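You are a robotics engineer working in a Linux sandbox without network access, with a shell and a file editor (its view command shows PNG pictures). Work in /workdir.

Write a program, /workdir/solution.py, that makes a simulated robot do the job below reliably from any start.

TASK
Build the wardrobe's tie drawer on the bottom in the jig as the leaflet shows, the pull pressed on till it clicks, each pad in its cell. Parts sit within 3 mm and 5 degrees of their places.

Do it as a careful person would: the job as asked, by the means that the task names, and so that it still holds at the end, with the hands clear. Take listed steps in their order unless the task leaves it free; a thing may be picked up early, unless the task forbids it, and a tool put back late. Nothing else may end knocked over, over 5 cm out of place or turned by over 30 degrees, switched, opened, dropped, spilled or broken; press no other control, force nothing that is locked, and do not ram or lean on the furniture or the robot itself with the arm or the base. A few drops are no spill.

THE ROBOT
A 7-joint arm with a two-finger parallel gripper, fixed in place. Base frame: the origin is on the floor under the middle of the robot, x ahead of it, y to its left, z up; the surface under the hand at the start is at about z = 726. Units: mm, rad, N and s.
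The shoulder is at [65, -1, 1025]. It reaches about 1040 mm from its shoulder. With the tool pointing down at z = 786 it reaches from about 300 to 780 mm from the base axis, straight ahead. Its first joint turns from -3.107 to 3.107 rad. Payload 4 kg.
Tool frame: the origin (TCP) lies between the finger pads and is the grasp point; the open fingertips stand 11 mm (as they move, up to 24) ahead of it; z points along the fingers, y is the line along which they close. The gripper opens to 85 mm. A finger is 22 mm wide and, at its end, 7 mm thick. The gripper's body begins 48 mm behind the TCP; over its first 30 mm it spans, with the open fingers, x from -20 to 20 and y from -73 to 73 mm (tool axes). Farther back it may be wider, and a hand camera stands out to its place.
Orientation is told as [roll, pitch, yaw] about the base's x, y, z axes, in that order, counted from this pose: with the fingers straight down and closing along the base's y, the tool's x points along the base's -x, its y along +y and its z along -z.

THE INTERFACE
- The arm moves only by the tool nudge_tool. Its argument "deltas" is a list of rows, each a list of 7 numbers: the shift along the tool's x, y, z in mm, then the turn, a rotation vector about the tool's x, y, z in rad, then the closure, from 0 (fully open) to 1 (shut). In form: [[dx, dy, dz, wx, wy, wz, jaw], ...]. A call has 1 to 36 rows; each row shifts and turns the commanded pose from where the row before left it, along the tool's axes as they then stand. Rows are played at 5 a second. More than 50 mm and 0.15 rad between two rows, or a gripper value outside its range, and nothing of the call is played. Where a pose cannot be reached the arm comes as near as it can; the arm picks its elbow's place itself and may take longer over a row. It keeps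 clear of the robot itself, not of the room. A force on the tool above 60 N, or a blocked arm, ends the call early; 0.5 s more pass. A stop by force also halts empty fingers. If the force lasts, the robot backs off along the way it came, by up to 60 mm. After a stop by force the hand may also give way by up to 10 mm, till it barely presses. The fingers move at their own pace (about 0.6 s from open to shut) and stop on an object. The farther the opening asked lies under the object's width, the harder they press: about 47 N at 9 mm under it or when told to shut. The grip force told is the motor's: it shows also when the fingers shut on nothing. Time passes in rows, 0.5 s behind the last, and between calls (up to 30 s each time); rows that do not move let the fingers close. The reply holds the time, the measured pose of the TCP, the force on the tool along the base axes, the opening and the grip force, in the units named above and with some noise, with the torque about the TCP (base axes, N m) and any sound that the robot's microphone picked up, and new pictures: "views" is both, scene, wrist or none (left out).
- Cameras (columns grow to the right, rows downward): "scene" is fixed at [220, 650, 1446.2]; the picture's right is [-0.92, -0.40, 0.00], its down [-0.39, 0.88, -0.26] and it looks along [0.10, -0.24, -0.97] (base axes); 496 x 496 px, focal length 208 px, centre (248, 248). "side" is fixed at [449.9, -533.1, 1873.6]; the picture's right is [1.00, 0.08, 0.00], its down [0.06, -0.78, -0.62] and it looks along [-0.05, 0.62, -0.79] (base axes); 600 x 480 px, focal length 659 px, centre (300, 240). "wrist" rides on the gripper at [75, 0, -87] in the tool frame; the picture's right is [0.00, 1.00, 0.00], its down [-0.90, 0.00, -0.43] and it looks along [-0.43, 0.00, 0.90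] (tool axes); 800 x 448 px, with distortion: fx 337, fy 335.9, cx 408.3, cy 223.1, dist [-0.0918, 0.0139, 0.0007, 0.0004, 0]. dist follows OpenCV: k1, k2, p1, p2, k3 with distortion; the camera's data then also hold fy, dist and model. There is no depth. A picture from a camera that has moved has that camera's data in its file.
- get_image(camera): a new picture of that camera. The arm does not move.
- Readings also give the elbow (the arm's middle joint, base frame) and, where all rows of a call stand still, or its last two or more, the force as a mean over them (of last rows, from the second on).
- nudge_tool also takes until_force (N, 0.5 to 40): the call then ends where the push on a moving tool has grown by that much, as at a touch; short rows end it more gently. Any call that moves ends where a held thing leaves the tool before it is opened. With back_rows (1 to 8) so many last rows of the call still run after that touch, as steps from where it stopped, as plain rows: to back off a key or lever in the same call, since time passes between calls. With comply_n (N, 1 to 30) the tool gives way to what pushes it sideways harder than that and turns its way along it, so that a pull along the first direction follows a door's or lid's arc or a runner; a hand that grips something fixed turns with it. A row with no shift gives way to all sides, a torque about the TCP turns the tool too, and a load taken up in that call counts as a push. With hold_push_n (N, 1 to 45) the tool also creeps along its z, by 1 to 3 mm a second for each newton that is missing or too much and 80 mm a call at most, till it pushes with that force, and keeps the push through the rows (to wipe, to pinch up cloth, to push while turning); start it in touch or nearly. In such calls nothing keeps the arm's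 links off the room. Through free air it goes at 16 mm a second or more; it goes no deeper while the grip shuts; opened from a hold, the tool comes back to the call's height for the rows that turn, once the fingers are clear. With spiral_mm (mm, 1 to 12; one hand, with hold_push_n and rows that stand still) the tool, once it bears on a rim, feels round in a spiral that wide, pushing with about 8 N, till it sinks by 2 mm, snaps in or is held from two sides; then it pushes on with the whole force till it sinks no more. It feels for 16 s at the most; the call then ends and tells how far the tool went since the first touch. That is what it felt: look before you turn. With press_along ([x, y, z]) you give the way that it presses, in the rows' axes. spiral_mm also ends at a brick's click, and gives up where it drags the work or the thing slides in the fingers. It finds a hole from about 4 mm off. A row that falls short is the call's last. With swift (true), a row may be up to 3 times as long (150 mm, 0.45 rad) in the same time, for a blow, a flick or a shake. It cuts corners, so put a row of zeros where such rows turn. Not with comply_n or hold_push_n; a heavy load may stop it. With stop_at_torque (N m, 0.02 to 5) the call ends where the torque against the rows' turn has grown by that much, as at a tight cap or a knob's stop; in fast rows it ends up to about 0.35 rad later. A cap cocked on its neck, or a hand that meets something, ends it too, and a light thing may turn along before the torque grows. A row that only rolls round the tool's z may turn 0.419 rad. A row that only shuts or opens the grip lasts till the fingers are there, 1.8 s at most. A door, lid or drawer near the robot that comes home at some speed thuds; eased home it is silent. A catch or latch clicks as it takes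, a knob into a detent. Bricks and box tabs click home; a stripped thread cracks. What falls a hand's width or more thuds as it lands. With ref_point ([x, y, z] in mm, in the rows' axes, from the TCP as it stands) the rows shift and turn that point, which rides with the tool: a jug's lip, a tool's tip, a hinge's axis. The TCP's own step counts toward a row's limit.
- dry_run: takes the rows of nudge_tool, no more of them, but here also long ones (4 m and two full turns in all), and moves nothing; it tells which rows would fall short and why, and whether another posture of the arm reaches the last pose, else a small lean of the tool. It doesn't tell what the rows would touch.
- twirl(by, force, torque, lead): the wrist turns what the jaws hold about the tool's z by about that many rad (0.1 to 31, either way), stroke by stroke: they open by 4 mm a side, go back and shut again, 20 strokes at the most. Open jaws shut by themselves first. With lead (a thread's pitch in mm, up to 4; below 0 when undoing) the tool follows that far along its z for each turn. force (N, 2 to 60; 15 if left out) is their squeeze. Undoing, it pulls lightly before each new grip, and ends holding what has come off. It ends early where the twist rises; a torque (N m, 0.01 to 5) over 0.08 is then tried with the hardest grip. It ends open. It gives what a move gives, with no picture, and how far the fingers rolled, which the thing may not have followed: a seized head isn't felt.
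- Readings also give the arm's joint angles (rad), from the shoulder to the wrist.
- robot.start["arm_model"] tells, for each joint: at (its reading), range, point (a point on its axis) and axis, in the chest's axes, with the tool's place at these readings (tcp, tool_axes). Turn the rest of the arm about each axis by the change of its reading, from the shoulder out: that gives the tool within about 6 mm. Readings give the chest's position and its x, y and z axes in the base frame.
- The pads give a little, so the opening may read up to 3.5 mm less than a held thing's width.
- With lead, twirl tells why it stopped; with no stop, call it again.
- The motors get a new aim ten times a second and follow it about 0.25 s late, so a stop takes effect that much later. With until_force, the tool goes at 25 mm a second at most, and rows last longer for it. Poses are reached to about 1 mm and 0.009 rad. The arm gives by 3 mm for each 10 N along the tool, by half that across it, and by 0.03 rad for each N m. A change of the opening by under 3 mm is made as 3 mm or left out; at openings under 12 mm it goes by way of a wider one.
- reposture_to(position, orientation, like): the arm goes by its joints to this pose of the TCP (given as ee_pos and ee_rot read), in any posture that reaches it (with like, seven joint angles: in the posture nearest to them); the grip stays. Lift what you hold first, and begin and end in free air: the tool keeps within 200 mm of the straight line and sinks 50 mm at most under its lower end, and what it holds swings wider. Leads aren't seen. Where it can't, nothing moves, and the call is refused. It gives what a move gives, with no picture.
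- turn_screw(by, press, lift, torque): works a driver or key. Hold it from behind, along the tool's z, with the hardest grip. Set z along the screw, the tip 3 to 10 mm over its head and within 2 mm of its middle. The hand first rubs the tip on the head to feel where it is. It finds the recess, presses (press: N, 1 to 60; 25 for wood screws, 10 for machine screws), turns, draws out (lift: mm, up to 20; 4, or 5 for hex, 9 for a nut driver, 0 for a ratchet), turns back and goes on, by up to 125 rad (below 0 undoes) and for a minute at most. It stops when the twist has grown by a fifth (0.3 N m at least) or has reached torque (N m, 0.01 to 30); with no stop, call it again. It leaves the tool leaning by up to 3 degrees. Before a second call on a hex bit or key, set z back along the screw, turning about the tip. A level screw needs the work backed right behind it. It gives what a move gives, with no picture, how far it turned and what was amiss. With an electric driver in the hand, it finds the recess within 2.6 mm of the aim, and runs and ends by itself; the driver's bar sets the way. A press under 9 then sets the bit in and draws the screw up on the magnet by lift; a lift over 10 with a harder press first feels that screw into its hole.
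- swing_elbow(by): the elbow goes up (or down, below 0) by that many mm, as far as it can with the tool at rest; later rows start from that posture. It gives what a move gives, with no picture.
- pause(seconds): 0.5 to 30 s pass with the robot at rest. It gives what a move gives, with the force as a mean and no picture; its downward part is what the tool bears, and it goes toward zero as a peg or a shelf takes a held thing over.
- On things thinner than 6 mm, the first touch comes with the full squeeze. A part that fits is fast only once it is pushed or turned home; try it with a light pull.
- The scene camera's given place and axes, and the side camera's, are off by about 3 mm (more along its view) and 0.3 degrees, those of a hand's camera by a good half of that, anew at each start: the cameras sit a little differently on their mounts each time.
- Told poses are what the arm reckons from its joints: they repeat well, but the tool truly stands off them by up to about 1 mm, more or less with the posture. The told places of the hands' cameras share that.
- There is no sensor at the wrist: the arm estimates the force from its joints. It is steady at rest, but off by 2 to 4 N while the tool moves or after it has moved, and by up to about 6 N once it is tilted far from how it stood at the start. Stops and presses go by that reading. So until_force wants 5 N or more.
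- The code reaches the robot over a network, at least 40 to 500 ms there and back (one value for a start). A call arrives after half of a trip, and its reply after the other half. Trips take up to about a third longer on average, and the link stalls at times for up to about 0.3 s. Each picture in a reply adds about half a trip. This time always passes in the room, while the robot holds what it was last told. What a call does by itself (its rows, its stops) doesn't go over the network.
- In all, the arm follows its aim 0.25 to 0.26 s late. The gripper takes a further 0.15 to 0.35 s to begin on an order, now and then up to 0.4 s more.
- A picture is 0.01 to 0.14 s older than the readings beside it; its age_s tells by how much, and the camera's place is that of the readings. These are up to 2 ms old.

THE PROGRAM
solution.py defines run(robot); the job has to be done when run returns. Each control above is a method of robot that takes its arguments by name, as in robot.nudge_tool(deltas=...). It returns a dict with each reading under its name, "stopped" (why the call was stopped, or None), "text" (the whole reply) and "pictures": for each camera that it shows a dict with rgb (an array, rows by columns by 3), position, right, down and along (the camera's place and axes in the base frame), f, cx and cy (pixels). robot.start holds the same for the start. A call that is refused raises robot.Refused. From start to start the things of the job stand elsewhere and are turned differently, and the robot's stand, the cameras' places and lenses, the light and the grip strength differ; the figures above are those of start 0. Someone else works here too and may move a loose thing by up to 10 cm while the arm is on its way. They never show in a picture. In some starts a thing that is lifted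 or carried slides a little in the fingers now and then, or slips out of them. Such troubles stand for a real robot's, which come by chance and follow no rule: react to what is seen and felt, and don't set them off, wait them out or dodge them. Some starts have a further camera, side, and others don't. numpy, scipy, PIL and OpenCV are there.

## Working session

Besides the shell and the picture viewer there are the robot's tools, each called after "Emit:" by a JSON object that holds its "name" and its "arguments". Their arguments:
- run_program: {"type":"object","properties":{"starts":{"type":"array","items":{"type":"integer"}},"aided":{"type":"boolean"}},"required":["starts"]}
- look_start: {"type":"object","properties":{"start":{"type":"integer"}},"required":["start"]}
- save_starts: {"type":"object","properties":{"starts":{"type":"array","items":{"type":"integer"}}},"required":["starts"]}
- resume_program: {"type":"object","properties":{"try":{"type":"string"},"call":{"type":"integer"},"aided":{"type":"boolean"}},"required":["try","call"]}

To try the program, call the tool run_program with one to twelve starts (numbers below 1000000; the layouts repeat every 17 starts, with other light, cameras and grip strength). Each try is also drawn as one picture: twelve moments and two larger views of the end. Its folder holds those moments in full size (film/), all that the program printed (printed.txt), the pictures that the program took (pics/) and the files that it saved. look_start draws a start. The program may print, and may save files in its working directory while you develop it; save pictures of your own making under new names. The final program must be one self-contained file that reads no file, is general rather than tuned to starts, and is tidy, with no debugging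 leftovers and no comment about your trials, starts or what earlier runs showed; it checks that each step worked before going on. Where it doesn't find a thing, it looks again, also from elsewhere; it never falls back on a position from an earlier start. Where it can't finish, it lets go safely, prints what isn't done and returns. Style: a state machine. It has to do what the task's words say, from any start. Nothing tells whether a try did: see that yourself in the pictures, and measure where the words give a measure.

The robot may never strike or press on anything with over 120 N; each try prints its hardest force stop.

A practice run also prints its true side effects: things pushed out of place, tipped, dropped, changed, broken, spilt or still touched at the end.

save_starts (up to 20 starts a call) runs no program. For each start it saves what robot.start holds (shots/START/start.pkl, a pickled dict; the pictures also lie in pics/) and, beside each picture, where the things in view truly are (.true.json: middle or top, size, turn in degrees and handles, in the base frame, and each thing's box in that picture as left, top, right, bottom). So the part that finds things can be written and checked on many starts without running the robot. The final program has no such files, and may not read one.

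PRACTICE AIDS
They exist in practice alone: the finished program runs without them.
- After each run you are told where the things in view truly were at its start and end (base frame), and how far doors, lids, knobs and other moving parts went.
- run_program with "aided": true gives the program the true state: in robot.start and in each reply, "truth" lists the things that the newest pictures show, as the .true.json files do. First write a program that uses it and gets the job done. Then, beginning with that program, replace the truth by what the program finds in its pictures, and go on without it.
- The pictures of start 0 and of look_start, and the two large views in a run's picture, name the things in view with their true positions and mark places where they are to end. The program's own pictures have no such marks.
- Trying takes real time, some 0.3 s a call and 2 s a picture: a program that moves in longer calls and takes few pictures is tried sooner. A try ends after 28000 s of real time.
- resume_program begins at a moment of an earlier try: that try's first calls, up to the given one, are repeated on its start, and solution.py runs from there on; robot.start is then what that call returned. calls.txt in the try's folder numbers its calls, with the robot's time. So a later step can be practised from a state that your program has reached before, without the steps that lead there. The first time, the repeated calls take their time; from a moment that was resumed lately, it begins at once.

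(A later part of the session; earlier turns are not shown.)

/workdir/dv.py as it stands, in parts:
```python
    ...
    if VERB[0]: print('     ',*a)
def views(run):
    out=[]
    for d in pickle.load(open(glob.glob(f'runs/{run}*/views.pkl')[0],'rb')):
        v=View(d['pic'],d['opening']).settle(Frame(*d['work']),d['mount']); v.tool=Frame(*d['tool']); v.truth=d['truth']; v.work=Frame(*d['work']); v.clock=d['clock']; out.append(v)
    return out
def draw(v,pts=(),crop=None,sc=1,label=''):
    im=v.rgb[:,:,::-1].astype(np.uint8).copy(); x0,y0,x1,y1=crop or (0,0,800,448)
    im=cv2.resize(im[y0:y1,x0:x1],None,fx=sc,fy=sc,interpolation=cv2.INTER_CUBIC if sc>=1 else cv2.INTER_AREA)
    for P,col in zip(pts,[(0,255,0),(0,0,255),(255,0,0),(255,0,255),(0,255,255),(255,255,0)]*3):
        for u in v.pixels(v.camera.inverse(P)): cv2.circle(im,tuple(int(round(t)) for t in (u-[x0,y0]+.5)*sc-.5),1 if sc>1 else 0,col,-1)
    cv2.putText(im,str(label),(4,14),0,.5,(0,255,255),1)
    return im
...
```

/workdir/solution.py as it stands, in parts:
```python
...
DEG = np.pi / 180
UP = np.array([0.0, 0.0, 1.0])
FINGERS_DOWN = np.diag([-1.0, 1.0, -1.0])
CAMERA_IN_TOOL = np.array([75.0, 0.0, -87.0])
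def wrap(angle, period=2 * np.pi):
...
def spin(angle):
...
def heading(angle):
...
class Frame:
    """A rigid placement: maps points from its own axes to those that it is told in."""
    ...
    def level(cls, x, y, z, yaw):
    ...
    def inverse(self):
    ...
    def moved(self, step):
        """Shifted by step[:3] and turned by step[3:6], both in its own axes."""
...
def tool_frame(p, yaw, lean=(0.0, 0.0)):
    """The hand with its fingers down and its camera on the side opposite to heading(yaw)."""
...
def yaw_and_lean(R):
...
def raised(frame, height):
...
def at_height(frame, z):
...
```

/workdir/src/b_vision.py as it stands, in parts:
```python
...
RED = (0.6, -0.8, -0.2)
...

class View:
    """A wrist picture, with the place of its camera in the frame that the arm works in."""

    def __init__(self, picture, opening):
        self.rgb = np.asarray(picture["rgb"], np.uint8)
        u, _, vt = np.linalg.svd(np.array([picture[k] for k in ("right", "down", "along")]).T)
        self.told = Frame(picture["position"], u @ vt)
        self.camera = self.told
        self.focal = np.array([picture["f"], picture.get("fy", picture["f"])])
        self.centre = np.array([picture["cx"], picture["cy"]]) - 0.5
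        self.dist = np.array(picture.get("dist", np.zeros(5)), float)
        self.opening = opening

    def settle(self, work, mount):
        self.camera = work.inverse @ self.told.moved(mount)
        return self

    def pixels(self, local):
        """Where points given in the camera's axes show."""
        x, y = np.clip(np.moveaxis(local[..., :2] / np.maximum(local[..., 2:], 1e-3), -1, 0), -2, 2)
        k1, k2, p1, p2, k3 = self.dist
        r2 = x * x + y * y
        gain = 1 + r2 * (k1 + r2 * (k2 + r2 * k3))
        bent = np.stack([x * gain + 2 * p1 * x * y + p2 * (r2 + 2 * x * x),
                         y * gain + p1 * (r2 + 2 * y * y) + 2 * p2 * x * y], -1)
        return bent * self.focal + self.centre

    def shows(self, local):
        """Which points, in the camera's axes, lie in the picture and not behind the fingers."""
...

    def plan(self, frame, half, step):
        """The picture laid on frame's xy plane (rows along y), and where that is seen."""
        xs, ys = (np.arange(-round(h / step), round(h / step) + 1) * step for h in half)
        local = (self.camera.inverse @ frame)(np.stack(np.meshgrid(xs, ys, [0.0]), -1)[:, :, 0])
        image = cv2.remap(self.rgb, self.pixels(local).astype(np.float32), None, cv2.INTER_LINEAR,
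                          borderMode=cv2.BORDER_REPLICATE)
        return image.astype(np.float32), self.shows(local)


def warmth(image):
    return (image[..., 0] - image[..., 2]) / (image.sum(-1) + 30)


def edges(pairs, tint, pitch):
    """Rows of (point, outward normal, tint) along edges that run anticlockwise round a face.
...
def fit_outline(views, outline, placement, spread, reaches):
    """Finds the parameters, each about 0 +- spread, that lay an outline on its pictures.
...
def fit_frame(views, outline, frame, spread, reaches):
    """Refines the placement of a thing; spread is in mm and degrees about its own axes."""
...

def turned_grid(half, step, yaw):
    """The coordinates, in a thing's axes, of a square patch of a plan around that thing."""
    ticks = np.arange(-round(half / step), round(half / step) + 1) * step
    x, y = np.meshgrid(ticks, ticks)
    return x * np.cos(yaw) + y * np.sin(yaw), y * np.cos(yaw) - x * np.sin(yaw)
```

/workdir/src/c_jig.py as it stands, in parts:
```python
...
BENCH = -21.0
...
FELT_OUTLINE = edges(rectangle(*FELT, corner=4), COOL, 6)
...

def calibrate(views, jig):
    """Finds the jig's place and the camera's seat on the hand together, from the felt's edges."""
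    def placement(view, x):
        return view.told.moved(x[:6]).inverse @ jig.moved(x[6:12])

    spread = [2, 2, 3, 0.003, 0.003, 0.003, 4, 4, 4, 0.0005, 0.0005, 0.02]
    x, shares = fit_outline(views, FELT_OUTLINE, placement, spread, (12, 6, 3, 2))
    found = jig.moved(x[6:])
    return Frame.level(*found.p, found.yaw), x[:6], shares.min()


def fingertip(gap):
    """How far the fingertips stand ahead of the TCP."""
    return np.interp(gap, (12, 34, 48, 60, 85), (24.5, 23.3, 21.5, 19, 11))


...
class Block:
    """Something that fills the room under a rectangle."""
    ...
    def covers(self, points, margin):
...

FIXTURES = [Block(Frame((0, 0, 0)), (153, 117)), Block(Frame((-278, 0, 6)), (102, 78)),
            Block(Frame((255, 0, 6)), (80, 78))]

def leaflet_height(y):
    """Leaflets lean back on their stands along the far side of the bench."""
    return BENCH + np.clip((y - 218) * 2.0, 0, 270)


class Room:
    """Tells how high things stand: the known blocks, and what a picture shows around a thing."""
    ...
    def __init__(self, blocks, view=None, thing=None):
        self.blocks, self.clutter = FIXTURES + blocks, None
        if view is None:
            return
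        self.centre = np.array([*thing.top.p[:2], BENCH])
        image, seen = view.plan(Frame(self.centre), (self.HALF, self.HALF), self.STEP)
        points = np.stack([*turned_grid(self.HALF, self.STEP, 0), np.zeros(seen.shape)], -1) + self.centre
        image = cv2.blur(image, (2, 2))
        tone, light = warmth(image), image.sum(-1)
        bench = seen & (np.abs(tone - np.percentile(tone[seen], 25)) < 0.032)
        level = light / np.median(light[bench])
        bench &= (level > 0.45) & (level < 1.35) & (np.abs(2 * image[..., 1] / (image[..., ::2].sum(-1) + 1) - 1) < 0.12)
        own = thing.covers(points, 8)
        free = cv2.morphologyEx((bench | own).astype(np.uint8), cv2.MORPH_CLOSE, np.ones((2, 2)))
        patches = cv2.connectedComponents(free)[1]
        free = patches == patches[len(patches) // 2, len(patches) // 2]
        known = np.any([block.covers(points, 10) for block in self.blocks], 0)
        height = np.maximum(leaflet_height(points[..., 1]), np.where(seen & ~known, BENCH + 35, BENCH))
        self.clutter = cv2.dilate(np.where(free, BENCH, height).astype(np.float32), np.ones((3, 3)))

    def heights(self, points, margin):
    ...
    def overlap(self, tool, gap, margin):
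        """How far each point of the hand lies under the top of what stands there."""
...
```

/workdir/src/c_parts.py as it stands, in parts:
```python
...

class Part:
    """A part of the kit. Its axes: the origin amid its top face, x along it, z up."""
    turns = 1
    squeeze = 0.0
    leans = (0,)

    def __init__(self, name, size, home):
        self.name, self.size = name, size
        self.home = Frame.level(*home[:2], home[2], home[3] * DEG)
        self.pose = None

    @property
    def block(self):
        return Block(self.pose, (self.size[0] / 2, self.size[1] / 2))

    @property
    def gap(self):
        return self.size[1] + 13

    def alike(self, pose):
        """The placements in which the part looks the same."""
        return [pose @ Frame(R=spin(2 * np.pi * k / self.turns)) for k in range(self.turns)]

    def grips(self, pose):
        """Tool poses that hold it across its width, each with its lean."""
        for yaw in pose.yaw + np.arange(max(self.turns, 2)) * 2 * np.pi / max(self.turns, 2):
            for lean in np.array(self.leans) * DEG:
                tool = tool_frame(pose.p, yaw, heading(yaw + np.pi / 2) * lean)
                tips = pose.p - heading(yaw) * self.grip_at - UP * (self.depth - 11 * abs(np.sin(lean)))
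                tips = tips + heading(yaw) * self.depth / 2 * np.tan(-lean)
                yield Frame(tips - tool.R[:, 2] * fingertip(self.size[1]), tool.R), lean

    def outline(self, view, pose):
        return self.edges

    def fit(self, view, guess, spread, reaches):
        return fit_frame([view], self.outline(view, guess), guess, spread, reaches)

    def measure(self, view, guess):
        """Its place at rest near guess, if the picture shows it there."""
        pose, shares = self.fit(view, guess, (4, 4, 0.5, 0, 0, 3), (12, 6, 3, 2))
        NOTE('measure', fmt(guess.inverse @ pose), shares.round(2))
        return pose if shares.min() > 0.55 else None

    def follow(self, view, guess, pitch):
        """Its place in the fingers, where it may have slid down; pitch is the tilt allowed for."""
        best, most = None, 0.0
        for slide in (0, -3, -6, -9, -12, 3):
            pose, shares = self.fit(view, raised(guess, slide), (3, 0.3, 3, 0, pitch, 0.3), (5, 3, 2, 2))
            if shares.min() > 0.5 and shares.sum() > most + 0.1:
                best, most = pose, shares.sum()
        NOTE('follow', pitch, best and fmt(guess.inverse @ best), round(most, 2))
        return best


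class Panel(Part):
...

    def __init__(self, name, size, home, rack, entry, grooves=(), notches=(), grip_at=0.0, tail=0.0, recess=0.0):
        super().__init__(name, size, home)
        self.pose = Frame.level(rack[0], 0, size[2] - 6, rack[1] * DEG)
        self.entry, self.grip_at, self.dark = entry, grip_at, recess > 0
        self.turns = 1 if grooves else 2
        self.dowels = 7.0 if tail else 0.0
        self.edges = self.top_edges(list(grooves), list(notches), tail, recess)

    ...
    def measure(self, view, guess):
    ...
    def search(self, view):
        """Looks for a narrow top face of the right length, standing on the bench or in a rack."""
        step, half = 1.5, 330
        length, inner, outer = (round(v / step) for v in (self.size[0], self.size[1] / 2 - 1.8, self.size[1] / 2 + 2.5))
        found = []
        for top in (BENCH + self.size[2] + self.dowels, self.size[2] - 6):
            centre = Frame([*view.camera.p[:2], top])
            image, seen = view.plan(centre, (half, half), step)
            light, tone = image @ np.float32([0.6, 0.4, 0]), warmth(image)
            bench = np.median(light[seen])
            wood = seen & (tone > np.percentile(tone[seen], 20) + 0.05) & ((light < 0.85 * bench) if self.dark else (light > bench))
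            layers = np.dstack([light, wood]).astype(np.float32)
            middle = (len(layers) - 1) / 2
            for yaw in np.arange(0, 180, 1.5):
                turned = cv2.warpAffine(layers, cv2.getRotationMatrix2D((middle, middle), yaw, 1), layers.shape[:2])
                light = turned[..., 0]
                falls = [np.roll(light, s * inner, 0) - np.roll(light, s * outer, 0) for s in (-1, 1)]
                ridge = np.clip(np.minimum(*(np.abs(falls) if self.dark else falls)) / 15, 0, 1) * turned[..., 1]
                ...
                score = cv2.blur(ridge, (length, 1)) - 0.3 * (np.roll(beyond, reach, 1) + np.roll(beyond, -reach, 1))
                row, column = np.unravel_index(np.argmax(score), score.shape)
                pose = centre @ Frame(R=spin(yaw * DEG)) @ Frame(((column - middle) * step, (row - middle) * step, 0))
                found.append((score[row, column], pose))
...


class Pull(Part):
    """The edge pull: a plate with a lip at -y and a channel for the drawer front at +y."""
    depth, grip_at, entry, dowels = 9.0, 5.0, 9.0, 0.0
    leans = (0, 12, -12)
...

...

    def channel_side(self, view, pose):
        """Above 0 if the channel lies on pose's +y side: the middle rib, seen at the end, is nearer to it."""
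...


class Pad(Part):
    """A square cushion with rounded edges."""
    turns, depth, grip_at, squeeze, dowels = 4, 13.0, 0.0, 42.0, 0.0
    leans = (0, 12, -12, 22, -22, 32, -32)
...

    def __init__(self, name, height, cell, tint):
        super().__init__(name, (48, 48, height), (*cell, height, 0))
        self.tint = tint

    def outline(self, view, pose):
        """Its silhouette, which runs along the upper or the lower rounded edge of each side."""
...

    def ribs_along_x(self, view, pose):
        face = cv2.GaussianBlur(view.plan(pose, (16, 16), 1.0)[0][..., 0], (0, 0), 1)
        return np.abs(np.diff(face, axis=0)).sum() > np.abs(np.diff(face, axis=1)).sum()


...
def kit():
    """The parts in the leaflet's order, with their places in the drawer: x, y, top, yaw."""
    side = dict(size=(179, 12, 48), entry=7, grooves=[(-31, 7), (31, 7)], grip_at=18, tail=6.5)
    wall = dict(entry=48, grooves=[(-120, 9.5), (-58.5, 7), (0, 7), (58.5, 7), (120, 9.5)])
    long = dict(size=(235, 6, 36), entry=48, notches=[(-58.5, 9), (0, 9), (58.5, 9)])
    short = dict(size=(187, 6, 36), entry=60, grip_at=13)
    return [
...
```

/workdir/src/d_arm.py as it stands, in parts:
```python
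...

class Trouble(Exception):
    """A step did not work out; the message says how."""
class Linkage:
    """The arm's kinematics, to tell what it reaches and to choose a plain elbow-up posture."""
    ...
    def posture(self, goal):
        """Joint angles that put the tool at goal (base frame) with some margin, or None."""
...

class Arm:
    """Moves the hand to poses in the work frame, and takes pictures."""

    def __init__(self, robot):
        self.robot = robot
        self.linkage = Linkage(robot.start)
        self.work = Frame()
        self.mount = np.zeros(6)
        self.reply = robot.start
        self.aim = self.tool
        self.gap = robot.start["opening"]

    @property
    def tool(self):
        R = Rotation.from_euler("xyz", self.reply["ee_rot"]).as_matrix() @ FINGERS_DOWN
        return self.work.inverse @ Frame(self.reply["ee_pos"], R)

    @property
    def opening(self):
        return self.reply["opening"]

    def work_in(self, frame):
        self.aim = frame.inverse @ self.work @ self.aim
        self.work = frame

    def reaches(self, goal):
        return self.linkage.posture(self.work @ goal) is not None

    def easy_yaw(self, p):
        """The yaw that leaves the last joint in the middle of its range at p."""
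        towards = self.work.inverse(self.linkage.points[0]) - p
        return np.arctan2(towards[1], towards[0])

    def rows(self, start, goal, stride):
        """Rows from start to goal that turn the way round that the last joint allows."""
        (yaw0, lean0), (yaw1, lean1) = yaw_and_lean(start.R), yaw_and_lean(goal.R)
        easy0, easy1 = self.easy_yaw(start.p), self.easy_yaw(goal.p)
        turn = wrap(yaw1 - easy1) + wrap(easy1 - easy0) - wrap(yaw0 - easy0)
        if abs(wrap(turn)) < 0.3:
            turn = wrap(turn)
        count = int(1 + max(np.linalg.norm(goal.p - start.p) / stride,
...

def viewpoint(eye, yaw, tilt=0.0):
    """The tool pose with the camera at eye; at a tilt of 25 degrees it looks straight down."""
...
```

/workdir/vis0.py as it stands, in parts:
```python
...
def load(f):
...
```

```bash
cd /workdir && cp -r src src_old && python - <<'E'
import re
p='src/b_vision.py'; s=open(p).read()
a=s.index('class View:'); b=s.index('    def pixels(self, local):')
s=s[:a]+'''class View:
    """A wrist picture, with the places of the tool and the camera that it was taken from."""

    def __init__(self, picture, tool, eye, opening):
        self.rgb = np.asarray(picture["rgb"], np.uint8)
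        self.tool, self.camera, self.opening = tool, tool @ eye, opening
        self.focal = np.array([picture["f"], picture.get("fy", picture["f"])])
        self.centre = np.array([picture["cx"], picture["cy"]]) - 0.5
        self.dist = np.array(picture.get("dist", np.zeros(5)), float)

'''+s[b:]
open(p,'w').write(s)

p='src/c_jig.py'; s=open(p).read()
a=s.index('def calibrate'); b=s.index('def fingertip')
s=s[:a]+'''def calibrate(views, eye):
    """Finds the jig's place and the camera's seat on the hand together, from the felt's edges."""
    def placement(view, x):
        return (view.tool @ eye.moved(x[:6])).inverse.moved(x[6:12])

    spread = [2, 2, 3, 0.003, 0.003, 0.003, 4, 4, 4, 0.0005, 0.0005, 0.02]
    x, shares = fit_outline(views, FELT_OUTLINE, placement, spread, (12, 6, 3, 2))
    return Frame.level(*x[6:9], x[11]), eye.moved(x[:6]), shares.min()


'''+s[b:]
a=s.index('FIXTURES = '); b=s.index('def leaflet_height')
s=s[:a]+'''JIG = Block(Frame((0, 0, 0)), (153, 117))
RACKS = [Block(Frame((-278, 0, 6)), (102, 78)), Block(Frame((255, 0, 6)), (80, 78))]
RACK_FLOOR = -6.0
BENCH_EDGE = -200.0


def ground(points):
    """The height on which a loose part would stand there; nan in the jig and off the bench."""
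    height = np.where(RACKS[0].covers(points, 0) | RACKS[1].covers(points, 0), RACK_FLOOR, BENCH)
    return np.where(JIG.covers(points, 0) | (points[..., 1] < BENCH_EDGE), np.nan, height)


'''+s[b:]
s=s.replace("self.blocks, self.clutter = FIXTURES + blocks, None","self.blocks, self.clutter = [JIG, *RACKS, *blocks], None")
s=s.replace('''        height = np.maximum(leaflet_height(points[..., 1]), np.where(seen & ~known, BENCH + 35, BENCH))
        self.clutter = cv2.dilate(np.where(free, BENCH, height).astype(np.float32), np.ones((3, 3)))
''','''        leaflets = leaflet_height(points[..., 1])
        shaded = np.maximum.accumulate(~free & (leaflets > BENCH + 25), 0) & ~own
        height = np.maximum(np.where(shaded, leaflets, BENCH), np.where(seen & ~free & ~known, BENCH + 35, BENCH))
        self.clutter = cv2.dilate(height.astype(np.float32), np.ones((3, 3)))
''')
open(p,'w').write(s)

p='src/b_vision.py'; s=open(p).read()
a=s.index('    def plan(self'); b=s.index('def warmth')
s=s[:a]+'''    def plan(self, frame, half, step):
        """The picture laid on a square of frame's xy plane (rows along y), and where that is seen."""
        local = self.camera.inverse(grid(frame, half, step))
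        image = cv2.remap(self.rgb, self.pixels(local).astype(np.float32), None, cv2.INTER_LINEAR,
                          borderMode=cv2.BORDER_REPLICATE)
        return image.astype(np.float32), self.shows(local)


def grid(frame, half, step):
    ticks = np.arange(-round(half / step), round(half / step) + 1) * step
    return frame(np.stack(np.meshgrid(ticks, ticks, [0.0]), -1)[:, :, 0])


'''+s[b:]
a=s.index('def turned_grid')
s=s[:a]+'''def patch(half, step, yaw):
    """How far each cell of a square patch of a plan lies from a thing's middle, along and across it."""
    return np.moveaxis(np.abs(grid(Frame(R=spin(-yaw)), half, step)[..., :2]), -1, 0)


'''
open(p,'w').write(s)
for p in ('src/c_jig.py','src/c_parts.py'):
    s=open(p).read()
    s=s.replace('(half, half), step','half, step').replace('(self.HALF, self.HALF), self.STEP','self.HALF, self.STEP').replace('(16, 16), 1.0','16, 1.0')
    s=re.sub(r'np\.abs\(turned_grid\((\d+), step, yaw\)\)',r'patch(\1, step, yaw)',s)
    s=s.replace("points = np.stack([*turned_grid(self.HALF, self.STEP, 0), np.zeros(seen.shape)], -1) + self.centre","points = grid(Frame(self.centre), self.HALF, self.STEP)")
    open(p,'w').write(s)

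p='src/c_parts.py'; s=open(p).read()
a=s.index('class Part:'); b=s.index('    def outline(self, view, pose):\n        return self.edges')
s=s[:a]+'''class Part:
    """A part of the kit. Its axes: the origin amid its top face, x along it, z up."""
    turns = 1           # in how many turns about z it looks the same
    sides = 2           # from how many sides it can be gripped
    leans = (0,)        # how the hand may lean along it, in degrees
    grip_at = 0.0       # how far from its middle it is gripped, so that its near end shows
    squeeze = 0.0       # the opening asked for to hold it
    dowels = 0.0

    def __init__(self, name, size, home):
        self.name, self.size = name, size
        self.home = Frame.level(*home[:3], home[3] * DEG)
        self.pose = None

    @property
    def block(self):
        return Block(self.pose, (self.size[0] / 2, self.size[1] / 2))

    @property
    def gap(self):
        return self.size[1] + 13

    @property
    def foot(self):
        return -UP * (self.size[2] + self.dowels)

    def alike(self, pose):
        """The placements in which the part looks the same."""
        return [pose @ Frame(R=spin(2 * np.pi * k / self.turns)) for k in range(self.turns)]

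    def grips(self):
        """Tool poses, in the part's axes, that hold it across its width."""
        for yaw in np.arange(self.sides) * 2 * np.pi / self.sides:
            for lean in np.array(self.leans) * DEG:
                R = tool_frame(UP, yaw, heading(yaw + np.pi / 2) * lean).R
                tips = (-heading(yaw) * (self.grip_at + self.depth / 2 * np.tan(lean))
                        - UP * (self.depth - 11 * abs(np.sin(lean))))
                yield Frame(tips - R[:, 2] * fingertip(self.size[1]), R)

'''+s[b:]
s=s.replace('''    def follow(self, view, guess, pitch):
        """Its place in the fingers, where it may have slid down; pitch is the tilt allowed for."""''','''    def follow(self, view, guess):
        """Its place in the fingers, where it may have slid or tilted."""''')
s=s.replace("(3, 0.3, 3, 0, pitch, 0.3)","(3, 0.3, 3, 0, 2, 0.3)").replace("NOTE('follow', pitch, best","NOTE('follow', best")
s=s.replace("def __init__(self, name, size, home, rack, entry, grooves","def __init__(self, name, size, home, rack, entries, joint, grooves")
s=s.replace("size[2] - 6, rack[1] * DEG)","RACK_FLOOR + size[2], rack[1] * DEG)")
s=s.replace("self.entry, self.grip_at, self.dark = entry, grip_at, recess > 0","self.entries, self.joint, self.grip_at, self.dark = entries, joint, grip_at, recess > 0")
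s=s.replace('''        for top in (BENCH + self.size[2] + self.dowels, self.size[2] - 6):
            centre = Frame([*view.camera.p[:2], top])''','''        for floor, top in ((BENCH, BENCH - self.foot[2]), (RACK_FLOOR, RACK_FLOOR + self.size[2])):
            centre = Frame([*view.camera.p[:2], top])''')
s=s.replace("layers = np.dstack([light, wood])","layers = np.dstack([light, wood, ground(grid(centre, half, step)) == floor])")
s=s.replace("row, column = np.unravel_index(np.argmax(score), score.shape)\n                pose","score *= turned[..., 2]\n                row, column = np.unravel_index(np.argmax(score), score.shape)\n                pose")
s=s.replace("depth, grip_at, entry, dowels = 9.0, 5.0, 9.0, 0.0","depth, grip_at, entries, joint = 9.0, 5.0, (9,), 45")
s=s.replace("turns, depth, grip_at, squeeze, dowels = 4, 13.0, 0.0, 42.0, 0.0","sides, depth, squeeze = 4, 13.0, 42.0")
s=s.replace("        self.tint = tint\n","        self.tint, self.turns = tint, 2 if tint == RED else 4\n")
s=s.replace('''    def ribs_along_x(self, view, pose):
        face = cv2.GaussianBlur(view.plan(pose, 16, 1.0)[0][..., 0], (0, 0), 1)
        return np.abs(np.diff(face, axis=0)).sum() > np.abs(np.diff(face, axis=1)).sum()
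''','''    def measure(self, view, guess):
        """A ring pad's x axis runs along its ribs."""
        pose = super().measure(view, guess)
        if pose and self.turns == 2:
            face = cv2.GaussianBlur(view.plan(pose, 16, 1.0)[0][..., 0], (0, 0), 1)
            if np.abs(np.diff(face, axis=0)).sum() < np.abs(np.diff(face, axis=1)).sum():
                return pose @ Frame(R=spin(np.pi / 2))
        return pose
''')
s=s.replace("entry=7,","entries=(7,), joint=70,").replace("wall = dict(entry=48,","wall = dict(entries=(48,), joint=120,").replace("36), entry=48,","36), entries=(48,), joint=117,").replace("entry=60,","entries=(60, 48), joint=93,")
open(p,'w').write(s)

p='src/d_arm.py'; s=open(p).read()
a=s.index('class Arm:'); b=s.index('def viewpoint')
s=s[:a]+'''class Arm:
    """Moves the hand to poses in the work frame, and takes pictures."""

    def __init__(self, robot):
        self.robot, self.reply = robot, robot.start
        self.linkage = Linkage(robot.start)
        self.work = Frame()
        self.aim, self.gap = self.tool, self.opening
        self.clicked = False
        picture = robot.start["pictures"]["wrist"]
        u, _, vt = np.linalg.svd(np.array([picture[axis] for axis in ("right", "down", "along")]).T)
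        self.eye = Frame(CAMERA_IN_TOOL, self.tool.R.T @ u @ vt)

    @property
    def tool(self):
        R = Rotation.from_euler("xyz", self.reply["ee_rot"]).as_matrix() @ FINGERS_DOWN
        return self.work.inverse @ Frame(self.reply["ee_pos"], R)

    @property
    def opening(self):
        return self.reply["opening"]

    def work_in(self, frame):
        """From now on poses are told in frame."""
        self.aim = frame.inverse @ self.aim
        self.work = self.work @ frame

    def reaches(self, *goals):
        return all(self.linkage.posture(self.work @ goal) is not None for goal in goals)

    def easy_yaw(self, p):
        """The yaw that leaves the last joint in the middle of its range at p."""
        towards = self.work.inverse(self.linkage.points[0]) - p
        return np.arctan2(towards[1], towards[0])

    def strain(self, tool):
        """How awkward a pose is for the wrist."""
        yaw, lean = yaw_and_lean(tool.R)
        return wrap(yaw - self.easy_yaw(tool.p)) ** 2 + 20 * np.linalg.norm(lean)

    def rows(self, start, goal, stride):
        """Rows from start to goal that turn the way round that the last joint allows."""
        (yaw0, lean0), (yaw1, lean1) = yaw_and_lean(start.R), yaw_and_lean(goal.R)
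        easy0, easy1 = self.easy_yaw(start.p), self.easy_yaw(goal.p)
        turn = wrap(yaw1 - easy1) + wrap(easy1 - easy0) - wrap(yaw0 - easy0)
        if abs(wrap(turn)) < 0.3:
            turn = wrap(turn)
        count = int(0.999 + max(np.linalg.norm(goal.p - start.p) / stride,
                                (abs(turn) + np.linalg.norm(lean1 - lean0)) / 0.14))
        rows, last = [], start
        for t in np.linspace(0, 1, count + 1)[1:]:
            pose = tool_frame(start.p + t * (goal.p - start.p), yaw0 + t * turn, lean0 + t * (lean1 - lean0))
            step = last.inverse @ pose
            rows.append([*step.p, *Rotation.from_matrix(step.R).as_rotvec()])
            last = pose
        return rows

    def move(self, *goals, gap=None, stride=45, rest=0, picture=False, **options):
        """Goes through the goals, halting briefly at each; tells whether nothing stopped it."""
        self.gap = self.gap if gap is None else gap
        still, rows = [[0] * 6], []
        for goal in goals:
            leg = self.rows(self.aim, goal, stride)
            rows += (still * 2 if rows and leg else []) + leg
            self.aim = goal
        jaw = float(np.clip(1 - self.gap / 85, 0, 1))
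        rows = [[*map(float, row), jaw] for row in rows + still * rest or still]
        while rows:
            call, rows = rows[:36], rows[36:]
            views = "wrist" if picture and not rows else "none"
            self.reply = self.robot.nudge_tool(deltas=call, views=views, **options)
            LOG('move', self, options)
            self.clicked |= "click" in self.reply["text"]
            if self.reply["stopped"]:
                self.aim = self.tool
                return False
        return True

    def go(self, *goals, **options):
        """A move through free air, which has to arrive."""
        for _ in range(3):
            if not self.move(*goals, **options):
                raise Trouble(f"the hand was stopped on its way ({self.reply['stopped']})")
            off = self.aim.inverse @ self.tool
            if np.linalg.norm(off.p) < 2.2 and Rotation.from_matrix(off.R).magnitude() < DEG:
                return
            goals, self.aim = [self.aim], self.tool
        raise Trouble("the hand did not reach its place")

    def look(self, *goals, **options):
        self.go(*goals, rest=1, picture=True, **options)
        return self.view()

    def view(self):
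        """The picture that came with the last move."""
        LOG('view', self, None)
        return View(self.reply["pictures"]["wrist"], self.tool, self.eye, self.opening)

    def settle(self, goal, point):
        """Brings a point that rides with the tool over its place at goal. The arm passes over
        very small steps, so it backs off and comes in again until its readings are close."""
        for attempt in range(2, 12):
            miss = (self.tool(point) - goal(point)) * [1, 1, 0]
            turn = wrap(self.tool.yaw - goal.yaw)
            shifts, turns = np.linalg.norm(miss) > 0.25 + attempt / 50, abs(turn) > (0.07 + attempt / 150) * DEG
            if not (shifts or turns):
                return
            aim = Frame(self.aim.p - shifts * miss / attempt, spin(-turn * turns / attempt) @ self.aim.R)
            self.move(Frame(aim.p + shifts * np.array([2.5, 2.5, 0]), spin(turns * 1.6 * DEG) @ aim.R), aim)

    def lower(self, z, force, stride=8):
        """Goes straight down to z or to a touch; tells whether it got there."""
        goal = at_height(self.aim, z)
        if self.move(goal, stride=stride, until_force=force):
            return True
        self.aim = at_height(goal, self.tool.p[2])
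        return False

    def press(self, force):
        """Pushes straight down with about that force and eases off; returns how far the tool sank."""
        start = self.tool.p[2]
        self.move(at_height(self.aim, start - force / STIFFNESS), stride=4, rest=2)
        sunk = start - self.tool.p[2]
        self.move(at_height(self.aim, start - sunk), stride=8)
        return sunk

    def grip(self, gap):
        self.move(gap=gap, rest=1)

    def reposture(self, goal):
        target = self.work @ goal
        turn = Rotation.from_matrix(target.R @ FINGERS_DOWN).as_euler("xyz")
        self.reply = self.robot.reposture_to(position=target.p.tolist(), orientation=turn.tolist(),
                                             like=self.linkage.posture(target).tolist())
        self.aim = goal


'''+s[b:]+'\n\n'
s=s.replace('class Trouble(Exception):','STIFFNESS = 2.5     # N for each mm that the tool is held back along its z\n\n\nclass Trouble(Exception):')
open(p,'w').write(s.rstrip()+'\n\n\n')
E
cat > src/e_job.py <<'E'
# ---------------------------------------------------------------- the job

CLEARANCE = 74.0    # things are carried this high, over the drawer and the racks
AISLE = 130.0       # up to this y the hand is clear of the leaflets however it is turned
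LOOKOUTS = [(480, 200), (480, -150), (250, 450), (200, -450)]       # base frame
SURVEY = [(-200, 150), (120, 190), (380, 220), (430, -30), (150, -130), (-250, -100), (-450, 60)]
CALIBRATION = [((-140, 30, 190), 0), ((-160, -30, 240), 0), ((-40, 110, 170), -90), ((40, 130, 230), -90),
               ((140, 30, 190), 180), ((160, -30, 240), 180)]
OVERVIEW = viewpoint((0, -20, 280), -90 * DEG, 22 * DEG)
PECKS = [(0, 0, 0), (0, 1, 1), (0, -1, -1), (1, 0, 0), (-1, 0, 0), (0, 1, -1), (0, -1, 1), (0, 0, 0),
         (1, 1, 1), (-1, -1, -1), (1, -1, -1), (-1, 1, 1), (0, 2, 2), (0, -2, -2)]
PECK_STEP = 0.6


class Job:
    """The state machine: each state is a method that returns the next one."""

    def __init__(self, robot):
        self.arm = Arm(robot)
        self.todo, self.built = kit(), []
        self.grip = None        # the tool in the axes of the part, as chosen
        self.held = None        # the part in the tool's axes, while it is held
        self.seen = None        # the same, as the last picture in the fingers had it
        self.target = None      # where the held part is to go
        self.room = None        # what stands around the part that is to be picked
        self.troubles = self.pecks = 0

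    def run(self):
        state = self.find_jig
        while state:
            NOTE('##', state.__name__, self.todo and self.part.name)
            try:
                state = state()
            except (Trouble, self.arm.robot.Refused) as trouble:
                print(f"{self.part.name}: {trouble}")
                NOTE('TROUBLE', trouble)
                self.troubles += 1
                state = self.recover if self.troubles < 12 else None
        print("Not done:", ", ".join(part.name for part in self.todo)) if self.todo else print("The drawer is built.")

    # ------------------------------------------------------------ helpers

    @property
    def part(self):
        return self.todo[0]

    def blocks(self):
        """The other parts whose places are known."""
        others = [part.block for part in self.built + self.todo[1:] if part.pose]
        return [block for block in others if not (self.part.pose and block.covers(self.part.pose.p, 0))]

    def passing(self, tool, held):
        """The tool raised, if need be, so that it and what it holds pass over the work."""
        lowest = tool(UP * 25)[2] if held is None else (tool @ held)(self.part.foot)[2]
        return raised(tool, max(0, CLEARANCE - lowest))

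    def route(self, goal):
        """Waypoints to goal that lead over the work and keep out of the leaflets."""
        start, end = (self.passing(pose, self.held) for pose in (self.arm.aim, goal))
        if np.linalg.norm((goal.p - start.p)[:2]) < 15 and abs(wrap(goal.yaw - start.yaw)) < 0.2:
            return [goal]
        aisle = [Frame((pose.p[0], min(pose.p[1], AISLE), pose.p[2]), pose.R) for pose in (start, end)]
        return [start, *aisle, end, goal]

    def look_at(self, point, distance):
        """A picture from as nearly above the point as the arm and the leaflets allow, or None."""
        yaw = self.arm.easy_yaw(point)
        for tilt in np.array([25, 15, 35, 5, 45, -5, 55]) * DEG:
            slant = tilt - 25 * DEG
            tool = viewpoint(point + distance * (UP * np.cos(slant) + heading(yaw) * np.sin(slant)), yaw, tilt)
            if self.arm.reaches(tool) and Room([]).overlap(tool, 85, 0).max() < -20:
                return self.arm.look(*self.route(tool), gap=85)
        return None

    def landing(self, held):
        """The handiest way to put the part home as it is held: its cost, placement and fall."""
        part, room, ways = self.part, Room([part.block for part in self.built]), [(np.inf, None, 0)]
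        for home in part.alike(part.home):
            tool = home @ held.inverse
            fall = max(0, room.overlap(tool, part.size[1] + 6, 1).max() + 1.5) if isinstance(part, Pad) else 0
            if self.arm.reaches(tool, self.passing(tool, held)):
                ways.append((fall / 4 + self.arm.strain(tool), home, fall))
        return min(ways, key=lambda way: way[0])

    def fitted(self, home):
        """Home, shifted as the parts that it joins are shifted from theirs."""
        shifts = np.zeros((2, 3))
        for shift, point in zip(shifts, home([(-self.part.joint, 0, 0), (self.part.joint, 0, 0)])):
            for mate in self.built:
                if mate.block.covers(point, 3):
                    shift += home.R.T @ (mate.pose(mate.home.inverse(point)) - point)
        NOTE('mates', shifts.round(2).tolist())
        return self.offset(home, shifts[:, 0].mean(), *shifts[:, 1])

    def offset(self, pose, along, first, second):
        """Pose shifted lengthwise, and sideways at the part's first and second joint."""
        return pose @ Frame.level(along, (first + second) / 2, 0, (second - first) / (2 * self.part.joint))

    def watch(self, view):
        """Follows the part in the fingers; tells whether it has shifted there."""
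        before = view.tool @ self.seen
        seen = self.part.follow(view, before)
        if seen is None:
            return False
        change = before.inverse @ seen
        shifted = abs(change.p[0]) > 0.6 or abs(change.p[2]) > 0.8 or abs(change.R[2, 0]) > 0.6 * DEG
        if shifted:
            self.held, self.seen = self.held @ change, self.seen @ change
        return shifted

    def holding(self):
        return self.arm.reply["grasp_force"] > 2 and -5 < self.arm.opening - self.part.size[1] < 2.5

    def let_go(self, gap):
        self.arm.grip(gap)
        self.held = None
        self.arm.go(raised(self.arm.aim, 30), stride=15)

    # ------------------------------------------------------------ states

    def find_jig(self):
        arm = self.arm
        arm.go(at_height(arm.aim, max(arm.aim.p[2], 1090)), gap=85)
        for x, y in LOOKOUTS:
            arm.reposture(viewpoint((x, y, 1170), np.arctan2(y, x) + np.pi, 15 * DEG))
            jig = find_jig(arm.look())
            if jig:
                arm.work_in(jig)
                return self.calibrate
        return None

    def calibrate(self):
        arm = self.arm
        poses = [viewpoint(eye, yaw * DEG) for eye, yaw in CALIBRATION] + [OVERVIEW]
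        jig, eye, share = calibrate([arm.look(pose) for pose in poses if arm.reaches(pose)], arm.eye)
        NOTE('jig', fmt(arm.work @ jig), fmt(arm.eye.inverse @ eye), share)
        if share < 0.6:
            return None
        arm.work_in(jig)
        arm.eye = eye
        return self.next_part

    def next_part(self):
        if not self.todo:
            return self.finish
        self.troubles = self.pecks = 0
        self.room = Room(self.blocks())
        return self.approach if self.part.pose else self.search

    def search(self):
        """Looks where the part was last seen, then round the bench, nearest places first."""
        part = self.part
        spots = sorted(SURVEY, key=lambda spot: np.linalg.norm(spot - self.arm.aim.p[:2]))
        spots = ([part.pose.p[:2]] if part.pose else []) + spots
        for spot in spots:
            view = self.look_at(np.array([*spot, BENCH]), 290)
            guesses = [guess for guess in part.search(view) if np.isfinite(ground(guess.p))] if view else []
            for guess in sorted(guesses, key=lambda guess: np.linalg.norm(guess.p[:2] - spot)):
                close = self.look_at(guess.p, 240)
                for again in part.search(close) if close else []:
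                    part.pose = np.linalg.norm(again.p - guess.p) < 60 and part.measure(close, again)
                    if part.pose:
                        self.room = Room(self.blocks(), close, part.block)
                        return self.approach
        part.pose = None
        self.troubles += 3
        raise Trouble("it is nowhere to be seen")

    def approach(self):
        """Brings the open hand over the part, for the best grip, and looks whether it is still there."""
        arm, part, ways = self.arm, self.part, []
        for grip in part.grips():
            tool = part.pose @ grip
            if arm.reaches(tool, self.passing(tool, grip.inverse), raised(tool, 60)):
                crowding = max(self.room.overlap(Frame(tool.p + shift, tool.R), part.gap, 1).max()
                               for shift in ((0, 0, 0), (0, 0, 60), (0, -40, 60)))
                ways.append((3 * max(0, crowding) + arm.strain(tool) + self.landing(grip.inverse)[0], grip))
        cost, grip = min(ways, key=lambda way: way[0], default=(np.inf, None))
        NOTE('grips', sorted(round(float(way[0]), 1) for way in ways)[:5], fmt(part.pose))
        if np.isinf(cost):
            raise Trouble("it cannot be reached")
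        tool = part.pose @ grip
        pose = part.measure(arm.look(*self.route(raised(tool, 60)), gap=part.gap), part.pose)
        if pose is None:
            return self.search
        turned = abs(wrap(pose.yaw - part.pose.yaw)) > 0.5
        part.pose, self.grip = pose, grip
        if turned:
            self.grip = Frame(R=spin(round(wrap(tool.yaw - (pose @ grip).yaw) / (np.pi / 2)) * np.pi / 2)) @ grip
        return self.grasp

    def grasp(self):
        arm, part = self.arm, self.part
        tool = part.pose @ self.grip
        arm.go(raised(tool, part.depth + 8), stride=20)
        if not arm.lower(tool.p[2], 10) and arm.tool.p[2] > tool.p[2] + 3:
            raise Trouble("the fingers met something")
        arm.grip(part.squeeze)
        view = arm.look()
        if not self.holding():
            raise Trouble("the fingers did not get it")
        if isinstance(part, Pull):
            side = part.channel_side(view, part.pose)
            NOTE('channel', side)
            if side < 0:
                part.pose = part.pose @ Frame(R=spin(np.pi))
                self.grip = Frame(R=spin(np.pi)) @ self.grip
        rest = view.tool @ self.grip.inverse
        rest = Frame.level(*rest.p[:2], part.pose.p[2], rest.yaw)
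        rest = rest @ Frame(rest.inverse(part.pose.p) * np.abs(rest.R.T @ view.tool.R[:, 0]).round() * [1, 1, 0])
        if not isinstance(part, Pad):
            fit, shares = part.fit(view, rest, (1, 0.5, 0.1, 0, 0, 0.3), (5, 3, 2))
            NOTE('gripped', fmt(rest.inverse @ fit), shares.round(2))
            rest = fit if shares.min() > 0.5 else rest
            self.seen = view.tool.inverse @ (part.follow(view, rest) or rest)
            roll = (self.grip @ view.tool.inverse @ rest).R[2, 1]
            self.seen, rest = self.seen.moved([0, 0, 0, -roll, 0, 0]), rest.moved([0, 0, 0, -roll, 0, 0])
        self.held = view.tool.inverse @ rest
        NOTE('held', fmt(self.grip @ self.held))
        arm.go(raised(arm.aim, 24), stride=8)
        return self.lay_pad if isinstance(part, Pad) else self.check_grip

    def check_grip(self):
        """Holds the part over the felt, against which it shows well, and measures how it sits."""
        arm, part = self.arm, self.part
        home = self.landing(self.held)[1]
        if home is None:
            raise Trouble("it cannot be put home from this grip")
        self.target = self.fitted(home)
        tool = self.passing(home @ self.grip, self.held)
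        tool.p[:2] += 25 * heading(yaw_and_lean(tool.R)[0])[:2] - home.p[:2] / 4
        view = arm.look(*self.route(tool))
        if not self.holding():
            raise Trouble("it slipped out of the fingers")
        self.watch(view)
        fit, shares = part.fit(view, view.tool @ self.held, (0.1, 0.5, 0, 0, 0, 0.3), (3, 2))
        NOTE('checked', fmt((view.tool @ self.held).inverse @ fit), shares.round(2), fmt(self.grip @ self.held))
        if shares[1] > 0.5:
            self.held = view.tool.inverse @ fit
        if abs((self.grip @ self.held).R[2, 0]) > 2.5 * DEG:
            raise Trouble("it has tilted in the fingers")
        arm.go(self.passing(self.target @ self.held.inverse, self.held))
        return self.press_pull if isinstance(part, Pull) else self.enter

    def hover(self):
        """Lines the part up just over its entry; returns the tool's pose for the part at home."""
        arm, part = self.arm, self.part
        tool = self.offset(self.target, *np.multiply(PECK(self), PECK_STEP)) @ self.held.inverse
        arm.go(raised(tool, part.entries[0] + 4), stride=15)
        arm.settle(raised(tool, part.entries[0] + 4), self.held(part.foot))
        NOTE('lined', fmt(self.target.inverse @ arm.tool @ self.held @ Frame(part.foot)))
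        return tool

    def enter(self):
        """Lowers the panel a little way into its joints; if it catches, tries again slightly aside."""
        arm, part = self.arm, self.part
        tool = self.hover()
        view = arm.look()
        self.seen = view.tool.inverse @ (part.follow(view, view.tool @ self.seen) or view.tool @ self.seen)
        NOTE('felt', [fmt(f) + str(s.round(1)) for f, s in [fit_frame([view], FELT_OUTLINE, Frame(), (.5, .5, 0, 0, 0, .02), (3, 2))]])
        for entry in part.entries:
            before = arm.tool
            arm.move(at_height(arm.aim, tool.p[2] + entry - 4), stride=3, rest=3, picture=True)
            lag = arm.tool.p[2] - arm.aim.p[2]
            tilt = ((before @ self.held).inverse @ arm.tool @ self.held).R[2, 0]
            shifted = self.watch(arm.view())
            NOTE('PROBE', entry, 'lag %.1f tilt %.2f' % (lag, tilt / DEG), shifted)
            if lag > 1.6 or shifted or abs(tilt) > 0.6 * DEG:
                arm.move(at_height(arm.aim, tool.p[2] + part.entries[0] + 8), stride=6)
                self.pecks += 1
                if self.pecks >= len(PECKS):
                    self.troubles = 10
                if self.pecks % 4 == 0 or self.pecks >= len(PECKS):
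                    raise Trouble("it does not enter its joints")
                return self.check_grip if shifted else self.enter
        return self.seat

    def seat(self):
        """Pushes the panel down until a firm push takes it no further."""
        arm, part = self.arm, self.part
        arm.lower((self.target @ self.held.inverse).p[2], 15, stride=5)
        for _ in range(6):
            if arm.press(30) < 1:
                break
        self.watch(arm.look())
        off = self.target.inverse @ arm.tool @ self.held
        NOTE('SEATED', fmt(off))
        if abs(off.p[2]) > 2 or abs(off.R[2, 0]) > 1.5 * DEG:
            self.pecks += 1
            raise Trouble("it does not go home")
        self.let_go(part.gap)
        return self.inspect

    def press_pull(self):
        """Sets the pull on the front and presses harder until it clicks."""
        arm, part = self.arm, self.part
        tool = self.hover()
        arm.clicked = False
        arm.look()
        arm.lower(tool.p[2], 8, stride=3)
        for force in (20, 35, 50):
            arm.press(force)
            if arm.clicked:
                break
        self.watch(arm.look())
        NOTE('SEATED', fmt(self.target.inverse @ arm.tool @ self.held), arm.clicked)
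        if not arm.clicked:
            self.pecks += 1
            arm.go(raised(tool, 20), stride=5)
            if self.pecks % 4 == 0:
                raise Trouble("it does not click")
            return self.check_grip
        self.let_go(part.gap)
        return self.inspect

    def lay_pad(self):
        """Lowers the pad into its cell as far as the fingers clear the walls, and lets it go."""
        arm, part = self.arm, self.part
        _, self.target, fall = self.landing(self.held)
        if self.target is None:
            raise Trouble("it cannot be put home from this grip")
        tool = self.target @ self.held.inverse
        view = arm.look(*self.route(self.passing(tool, self.held)))
        if not self.holding():
            raise Trouble("it slipped out of the fingers")
        part.follow(view, view.tool @ self.held)
        NOTE('fall', fall)
        if not arm.lower(tool.p[2] + fall, 7, stride=5):
            raise Trouble("it does not enter its cell")
        self.let_go(part.size[1] + 5)
        return self.inspect

    def inspect(self):
        """Looks whether the part sits in its place, and notes how."""
        arm, part = self.arm, self.part
        if isinstance(part, Pad):
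            view = arm.look(*self.route(viewpoint(part.home.p + UP * 190, -90 * DEG, 22 * DEG)), gap=85)
        else:
            view = arm.look(*self.route(OVERVIEW), gap=85)
        part.home = self.target if isinstance(part, Pad) else min(part.alike(part.home), key=lambda home: abs(wrap(home.yaw - self.target.yaw)))
        for other in self.built[:4] * (len(self.built) < 6) + [part]:
            fit, shares = other.fit(view, other.home, (1, 1, 0.1, 0, 0, 0.5) if isinstance(other, Panel) else (3, 3, 0.1, 0, 0, 3), (4, 3, 2))
            NOTE('HOME', other.name, fmt(other.home.inverse @ fit), shares.round(2))
            other.pose = fit if shares[1] > 0.4 else other.home
        self.built.append(self.todo.pop(0))
        return self.next_part

    def recover(self):
        """Puts a held part back where it came from, and looks for it afresh."""
        arm, part = self.arm, self.part
        arm.move(rest=1)
        if self.held is not None and self.holding():
            tool = part.pose @ self.held.inverse
            arm.go(self.passing(arm.aim, self.held), stride=10)
            arm.go(*self.route(raised(tool, 22)))
            arm.lower(tool.p[2] - 5, 8, stride=4)
            arm.press(10)
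        self.let_go(max(part.gap, arm.opening))
        if self.troubles >= 6:
            return self.finish
        return self.approach if part.pose else self.search

    def finish(self):
        self.arm.look(*self.route(OVERVIEW), gap=85)
        return None


def run(robot):
    Job(robot).run()
E
cat > src/z_dev.py <<'E'


import pickle, os, traceback
VIEWS, NOTES = [], []
RNG = np.random.default_rng(int.from_bytes(os.urandom(4), 'little'))
ROUGH = RNG.random() < ROUGH_SHARE
FIRST = {}
def PECK(job):
    p = np.array(PECKS[job.pecks % len(PECKS)], float)
    if ROUGH and job.part.name not in FIRST:
        FIRST[job.part.name] = 1
        k = RNG.integers(3); a = RNG.uniform(.7, 2.0) * RNG.choice([-1, 1]) / PECK_STEP
        p = np.array([[a, 0, 0], [0, a, a], [0, a, 0] if RNG.random() < .5 else [0, 0, a]][k])
    NOTE('PECK', job.pecks, (p * PECK_STEP).round(2))
    return p
def fmt(f):
    return '(%.2f %.2f %.2f | %.2f %.2f %.2f)' % (*f.p, *(Rotation.from_matrix(f.R).as_rotvec() / DEG))
def LOG(what, arm, extra):
    r = arm.reply
    if what == 'view':
        VIEWS.append(dict(pic={k: v for k, v in r['pictures']['wrist'].items() if k != 'rgb'}, opening=r['opening'], work=(arm.work.p, arm.work.R), eye=(arm.eye.p, arm.eye.R), tool=(arm.tool.p, arm.tool.R), clock=r['clock'], truth=r.get('truth')))
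        NOTE('  view', len(VIEWS) - 1)
    else:
        t = arm.tool; y, l = yaw_and_lean(t.R)
        NOTE('  t=%.1f' % r['clock'], t.p.round(1), 'yaw %.1f' % (y / DEG), (l / DEG).round(1), 'off', (t.p - arm.aim.p).round(1), 'F', (arm.work.R.T @ r['wrist_force']).round(0), 'M', (arm.work.R.T @ r['torque']).round(2), 'op', r['opening'], r['grasp_force'], extra or '', r['stopped'] or '',
             *[k + ':' + str(r[k]) for k in r if k not in ('clock', 'ee_pos', 'ee_rot', 'wrist_force', 'torque', 'opening', 'grasp_force', 'joint angles', 'elbow', 'chest position', 'chest axes', 'stopped', 'text', 'pictures', 'truth', 'mean force', "joints allow a turn about the tool's z of")],
             *[l for l in r['text'].split('\n') if ':' not in l or 'click' in l or 'thud' in l])
def NOTE(*a):
    NOTES.append(' '.join(map(str, a)))
_run = run
def run(robot):
    np.set_printoptions(suppress=True, linewidth=200)
    NOTE('ROUGH', ROUGH)
    try:
        _run(robot)
    except Exception:
        NOTE(traceback.format_exc()); print(traceback.format_exc()[-600:])
    finally:
        pickle.dump(VIEWS, open('views.pkl', 'wb'))
        open('notes.txt', 'w').write('\n'.join(NOTES) + '\n')
E
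cat > mk.sh <<'E'
#!/bin/bash
cd /workdir; (cat src/{a_base,b_vision,c_jig,c_parts,d_arm,e_job}.py; echo; echo "ROUGH_SHARE = ${1:-0}"; cat src/z_dev.py) > solution.py; python -c "import ast;ast.parse(open('solution.py').read())"
E
chmod +x mk.sh; ./mk.sh 0.5; python - <<'E'
s=open('/workdir/dv.py').read()
a=s.index('def views'); b=s.index('def draw')
s=s[:a]+'''import json
class Views:
    def __init__(s,run):
        s.dir=glob.glob(f'runs/{run}*' if '_' not in run else f'runs/{run}')[0]; s.meta=pickle.load(open(s.dir+'/views.pkl','rb'))
        s.files={}
        for f in sorted(glob.glob(s.dir+'/pics/*_wrist.json')):
            j=json.load(open(f)); s.files[tuple(j['position']),tuple(j['down']),j.get('age_s')]=f[:-4]+'png'
    def __len__(s): return len(s.meta)
    def __getitem__(s,i):
        d=s.meta[i]; p=dict(d['pic']); p['rgb']=cv2.imread(s.files[tuple(p['position']),tuple(p['down']),p.get('age_s')])[:,:,::-1]
        v=View(p,Frame(*d['tool']),Frame(*d['eye']),d['opening']); v.truth=d['truth']; v.work=Frame(*d['work']); v.clock=d['clock']; return v
views=Views
def old9(s):
    J,c,log=pickle.load(open(f'runs/009_start{s}/log.pkl','rb')); jig=Frame([*c[:2],741],J)
    T={t:Frame(r['ee_pos'],Rotation.from_euler('xyz',r['ee_rot']).as_matrix()@FINGERS_DOWN) for t,r,p in log}
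    p=log[0][2]; u,_,vt=np.linalg.svd(np.array([p[k] for k in ('right','down','along')]).T); eye=Frame(CAMERA_IN_TOOL,T[log[0][0]].R.T@u@vt)
    mk=lambda: {t:View(p,jig.inverse@T[t],eye,r['opening']) for t,r,p in log}
    V=mk(); j,eye,_=calibrate([V[k] for k in ('c0','c1','c2','c3')],eye); jig=jig@j
    truth={(x['name'],tuple(x['centre'])):(x['name'],jig.inverse(x['centre']),x['yaw']-jig.yaw/DEG) for t,r,p in log for x in r['truth']}
    return mk(),jig,eye,list(truth.values())
'''+s[b:]
open('/workdir/dv.py','w').write(s)
E
grep -n "" /workdir/runs/009_start0/solution.py | sed -n '/def run/,$p' | cut -c1-200 | head -40
```

```text
72:def run(robot):
73:    A=Arm(robot);K=Kin(robot.start)
74:    T=robot.start['truth']
75:    ld=[t for t in T if t['name']=='long divider'][0]
76:    J=Rz(np.radians(ld['yaw']-90)); c=np.array([*ld['centre'][:2],0.])-J@[195,0,0]
77:    log=[]
78:    def rec(tag):
79:        r=A.last; log.append((tag,{k:v for k,v in r.items() if k!='pictures'},r['pictures']['wrist']))
80:    A.go([A.p[0],A.p[1],1090])
81:    a=0.4
82:    repost(A,K,np.array([60+400*np.cos(a),400*np.sin(a),1090]),Rz(a+np.pi)@R0)
83:    A.go(A.p,views='wrist',hold=1); rec('first')
84:    def look(cam,az,tilt,tag):
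85:        R=J@Rz(np.radians(az))@Ry(-np.radians(tilt))@R0
86:        A.go(c+J@np.array(cam,float)-R@CAM,R,views='wrist',hold=2); rec(tag)
87:        print(tag,A.last['joint angles'])
88:    look((-380,110,1090),-90,-8,'s0')
89:    look((-180,110,1090),-90,-8,'s1')
90:    look((-150,0,960),0,0,'c0')
91:    look((0,130,960),-90,0,'c1')
92:    look((0,20,980),-90,-22,'c2')
93:    look((150,0,960),-180,0,'c3')
94:    look((200,110,1090),-90,-8,'s2')
95:    look((400,110,1090),-90,-8,'s3')
96:    pickle.dump((J,c,log),open('log.pkl','wb'))
```

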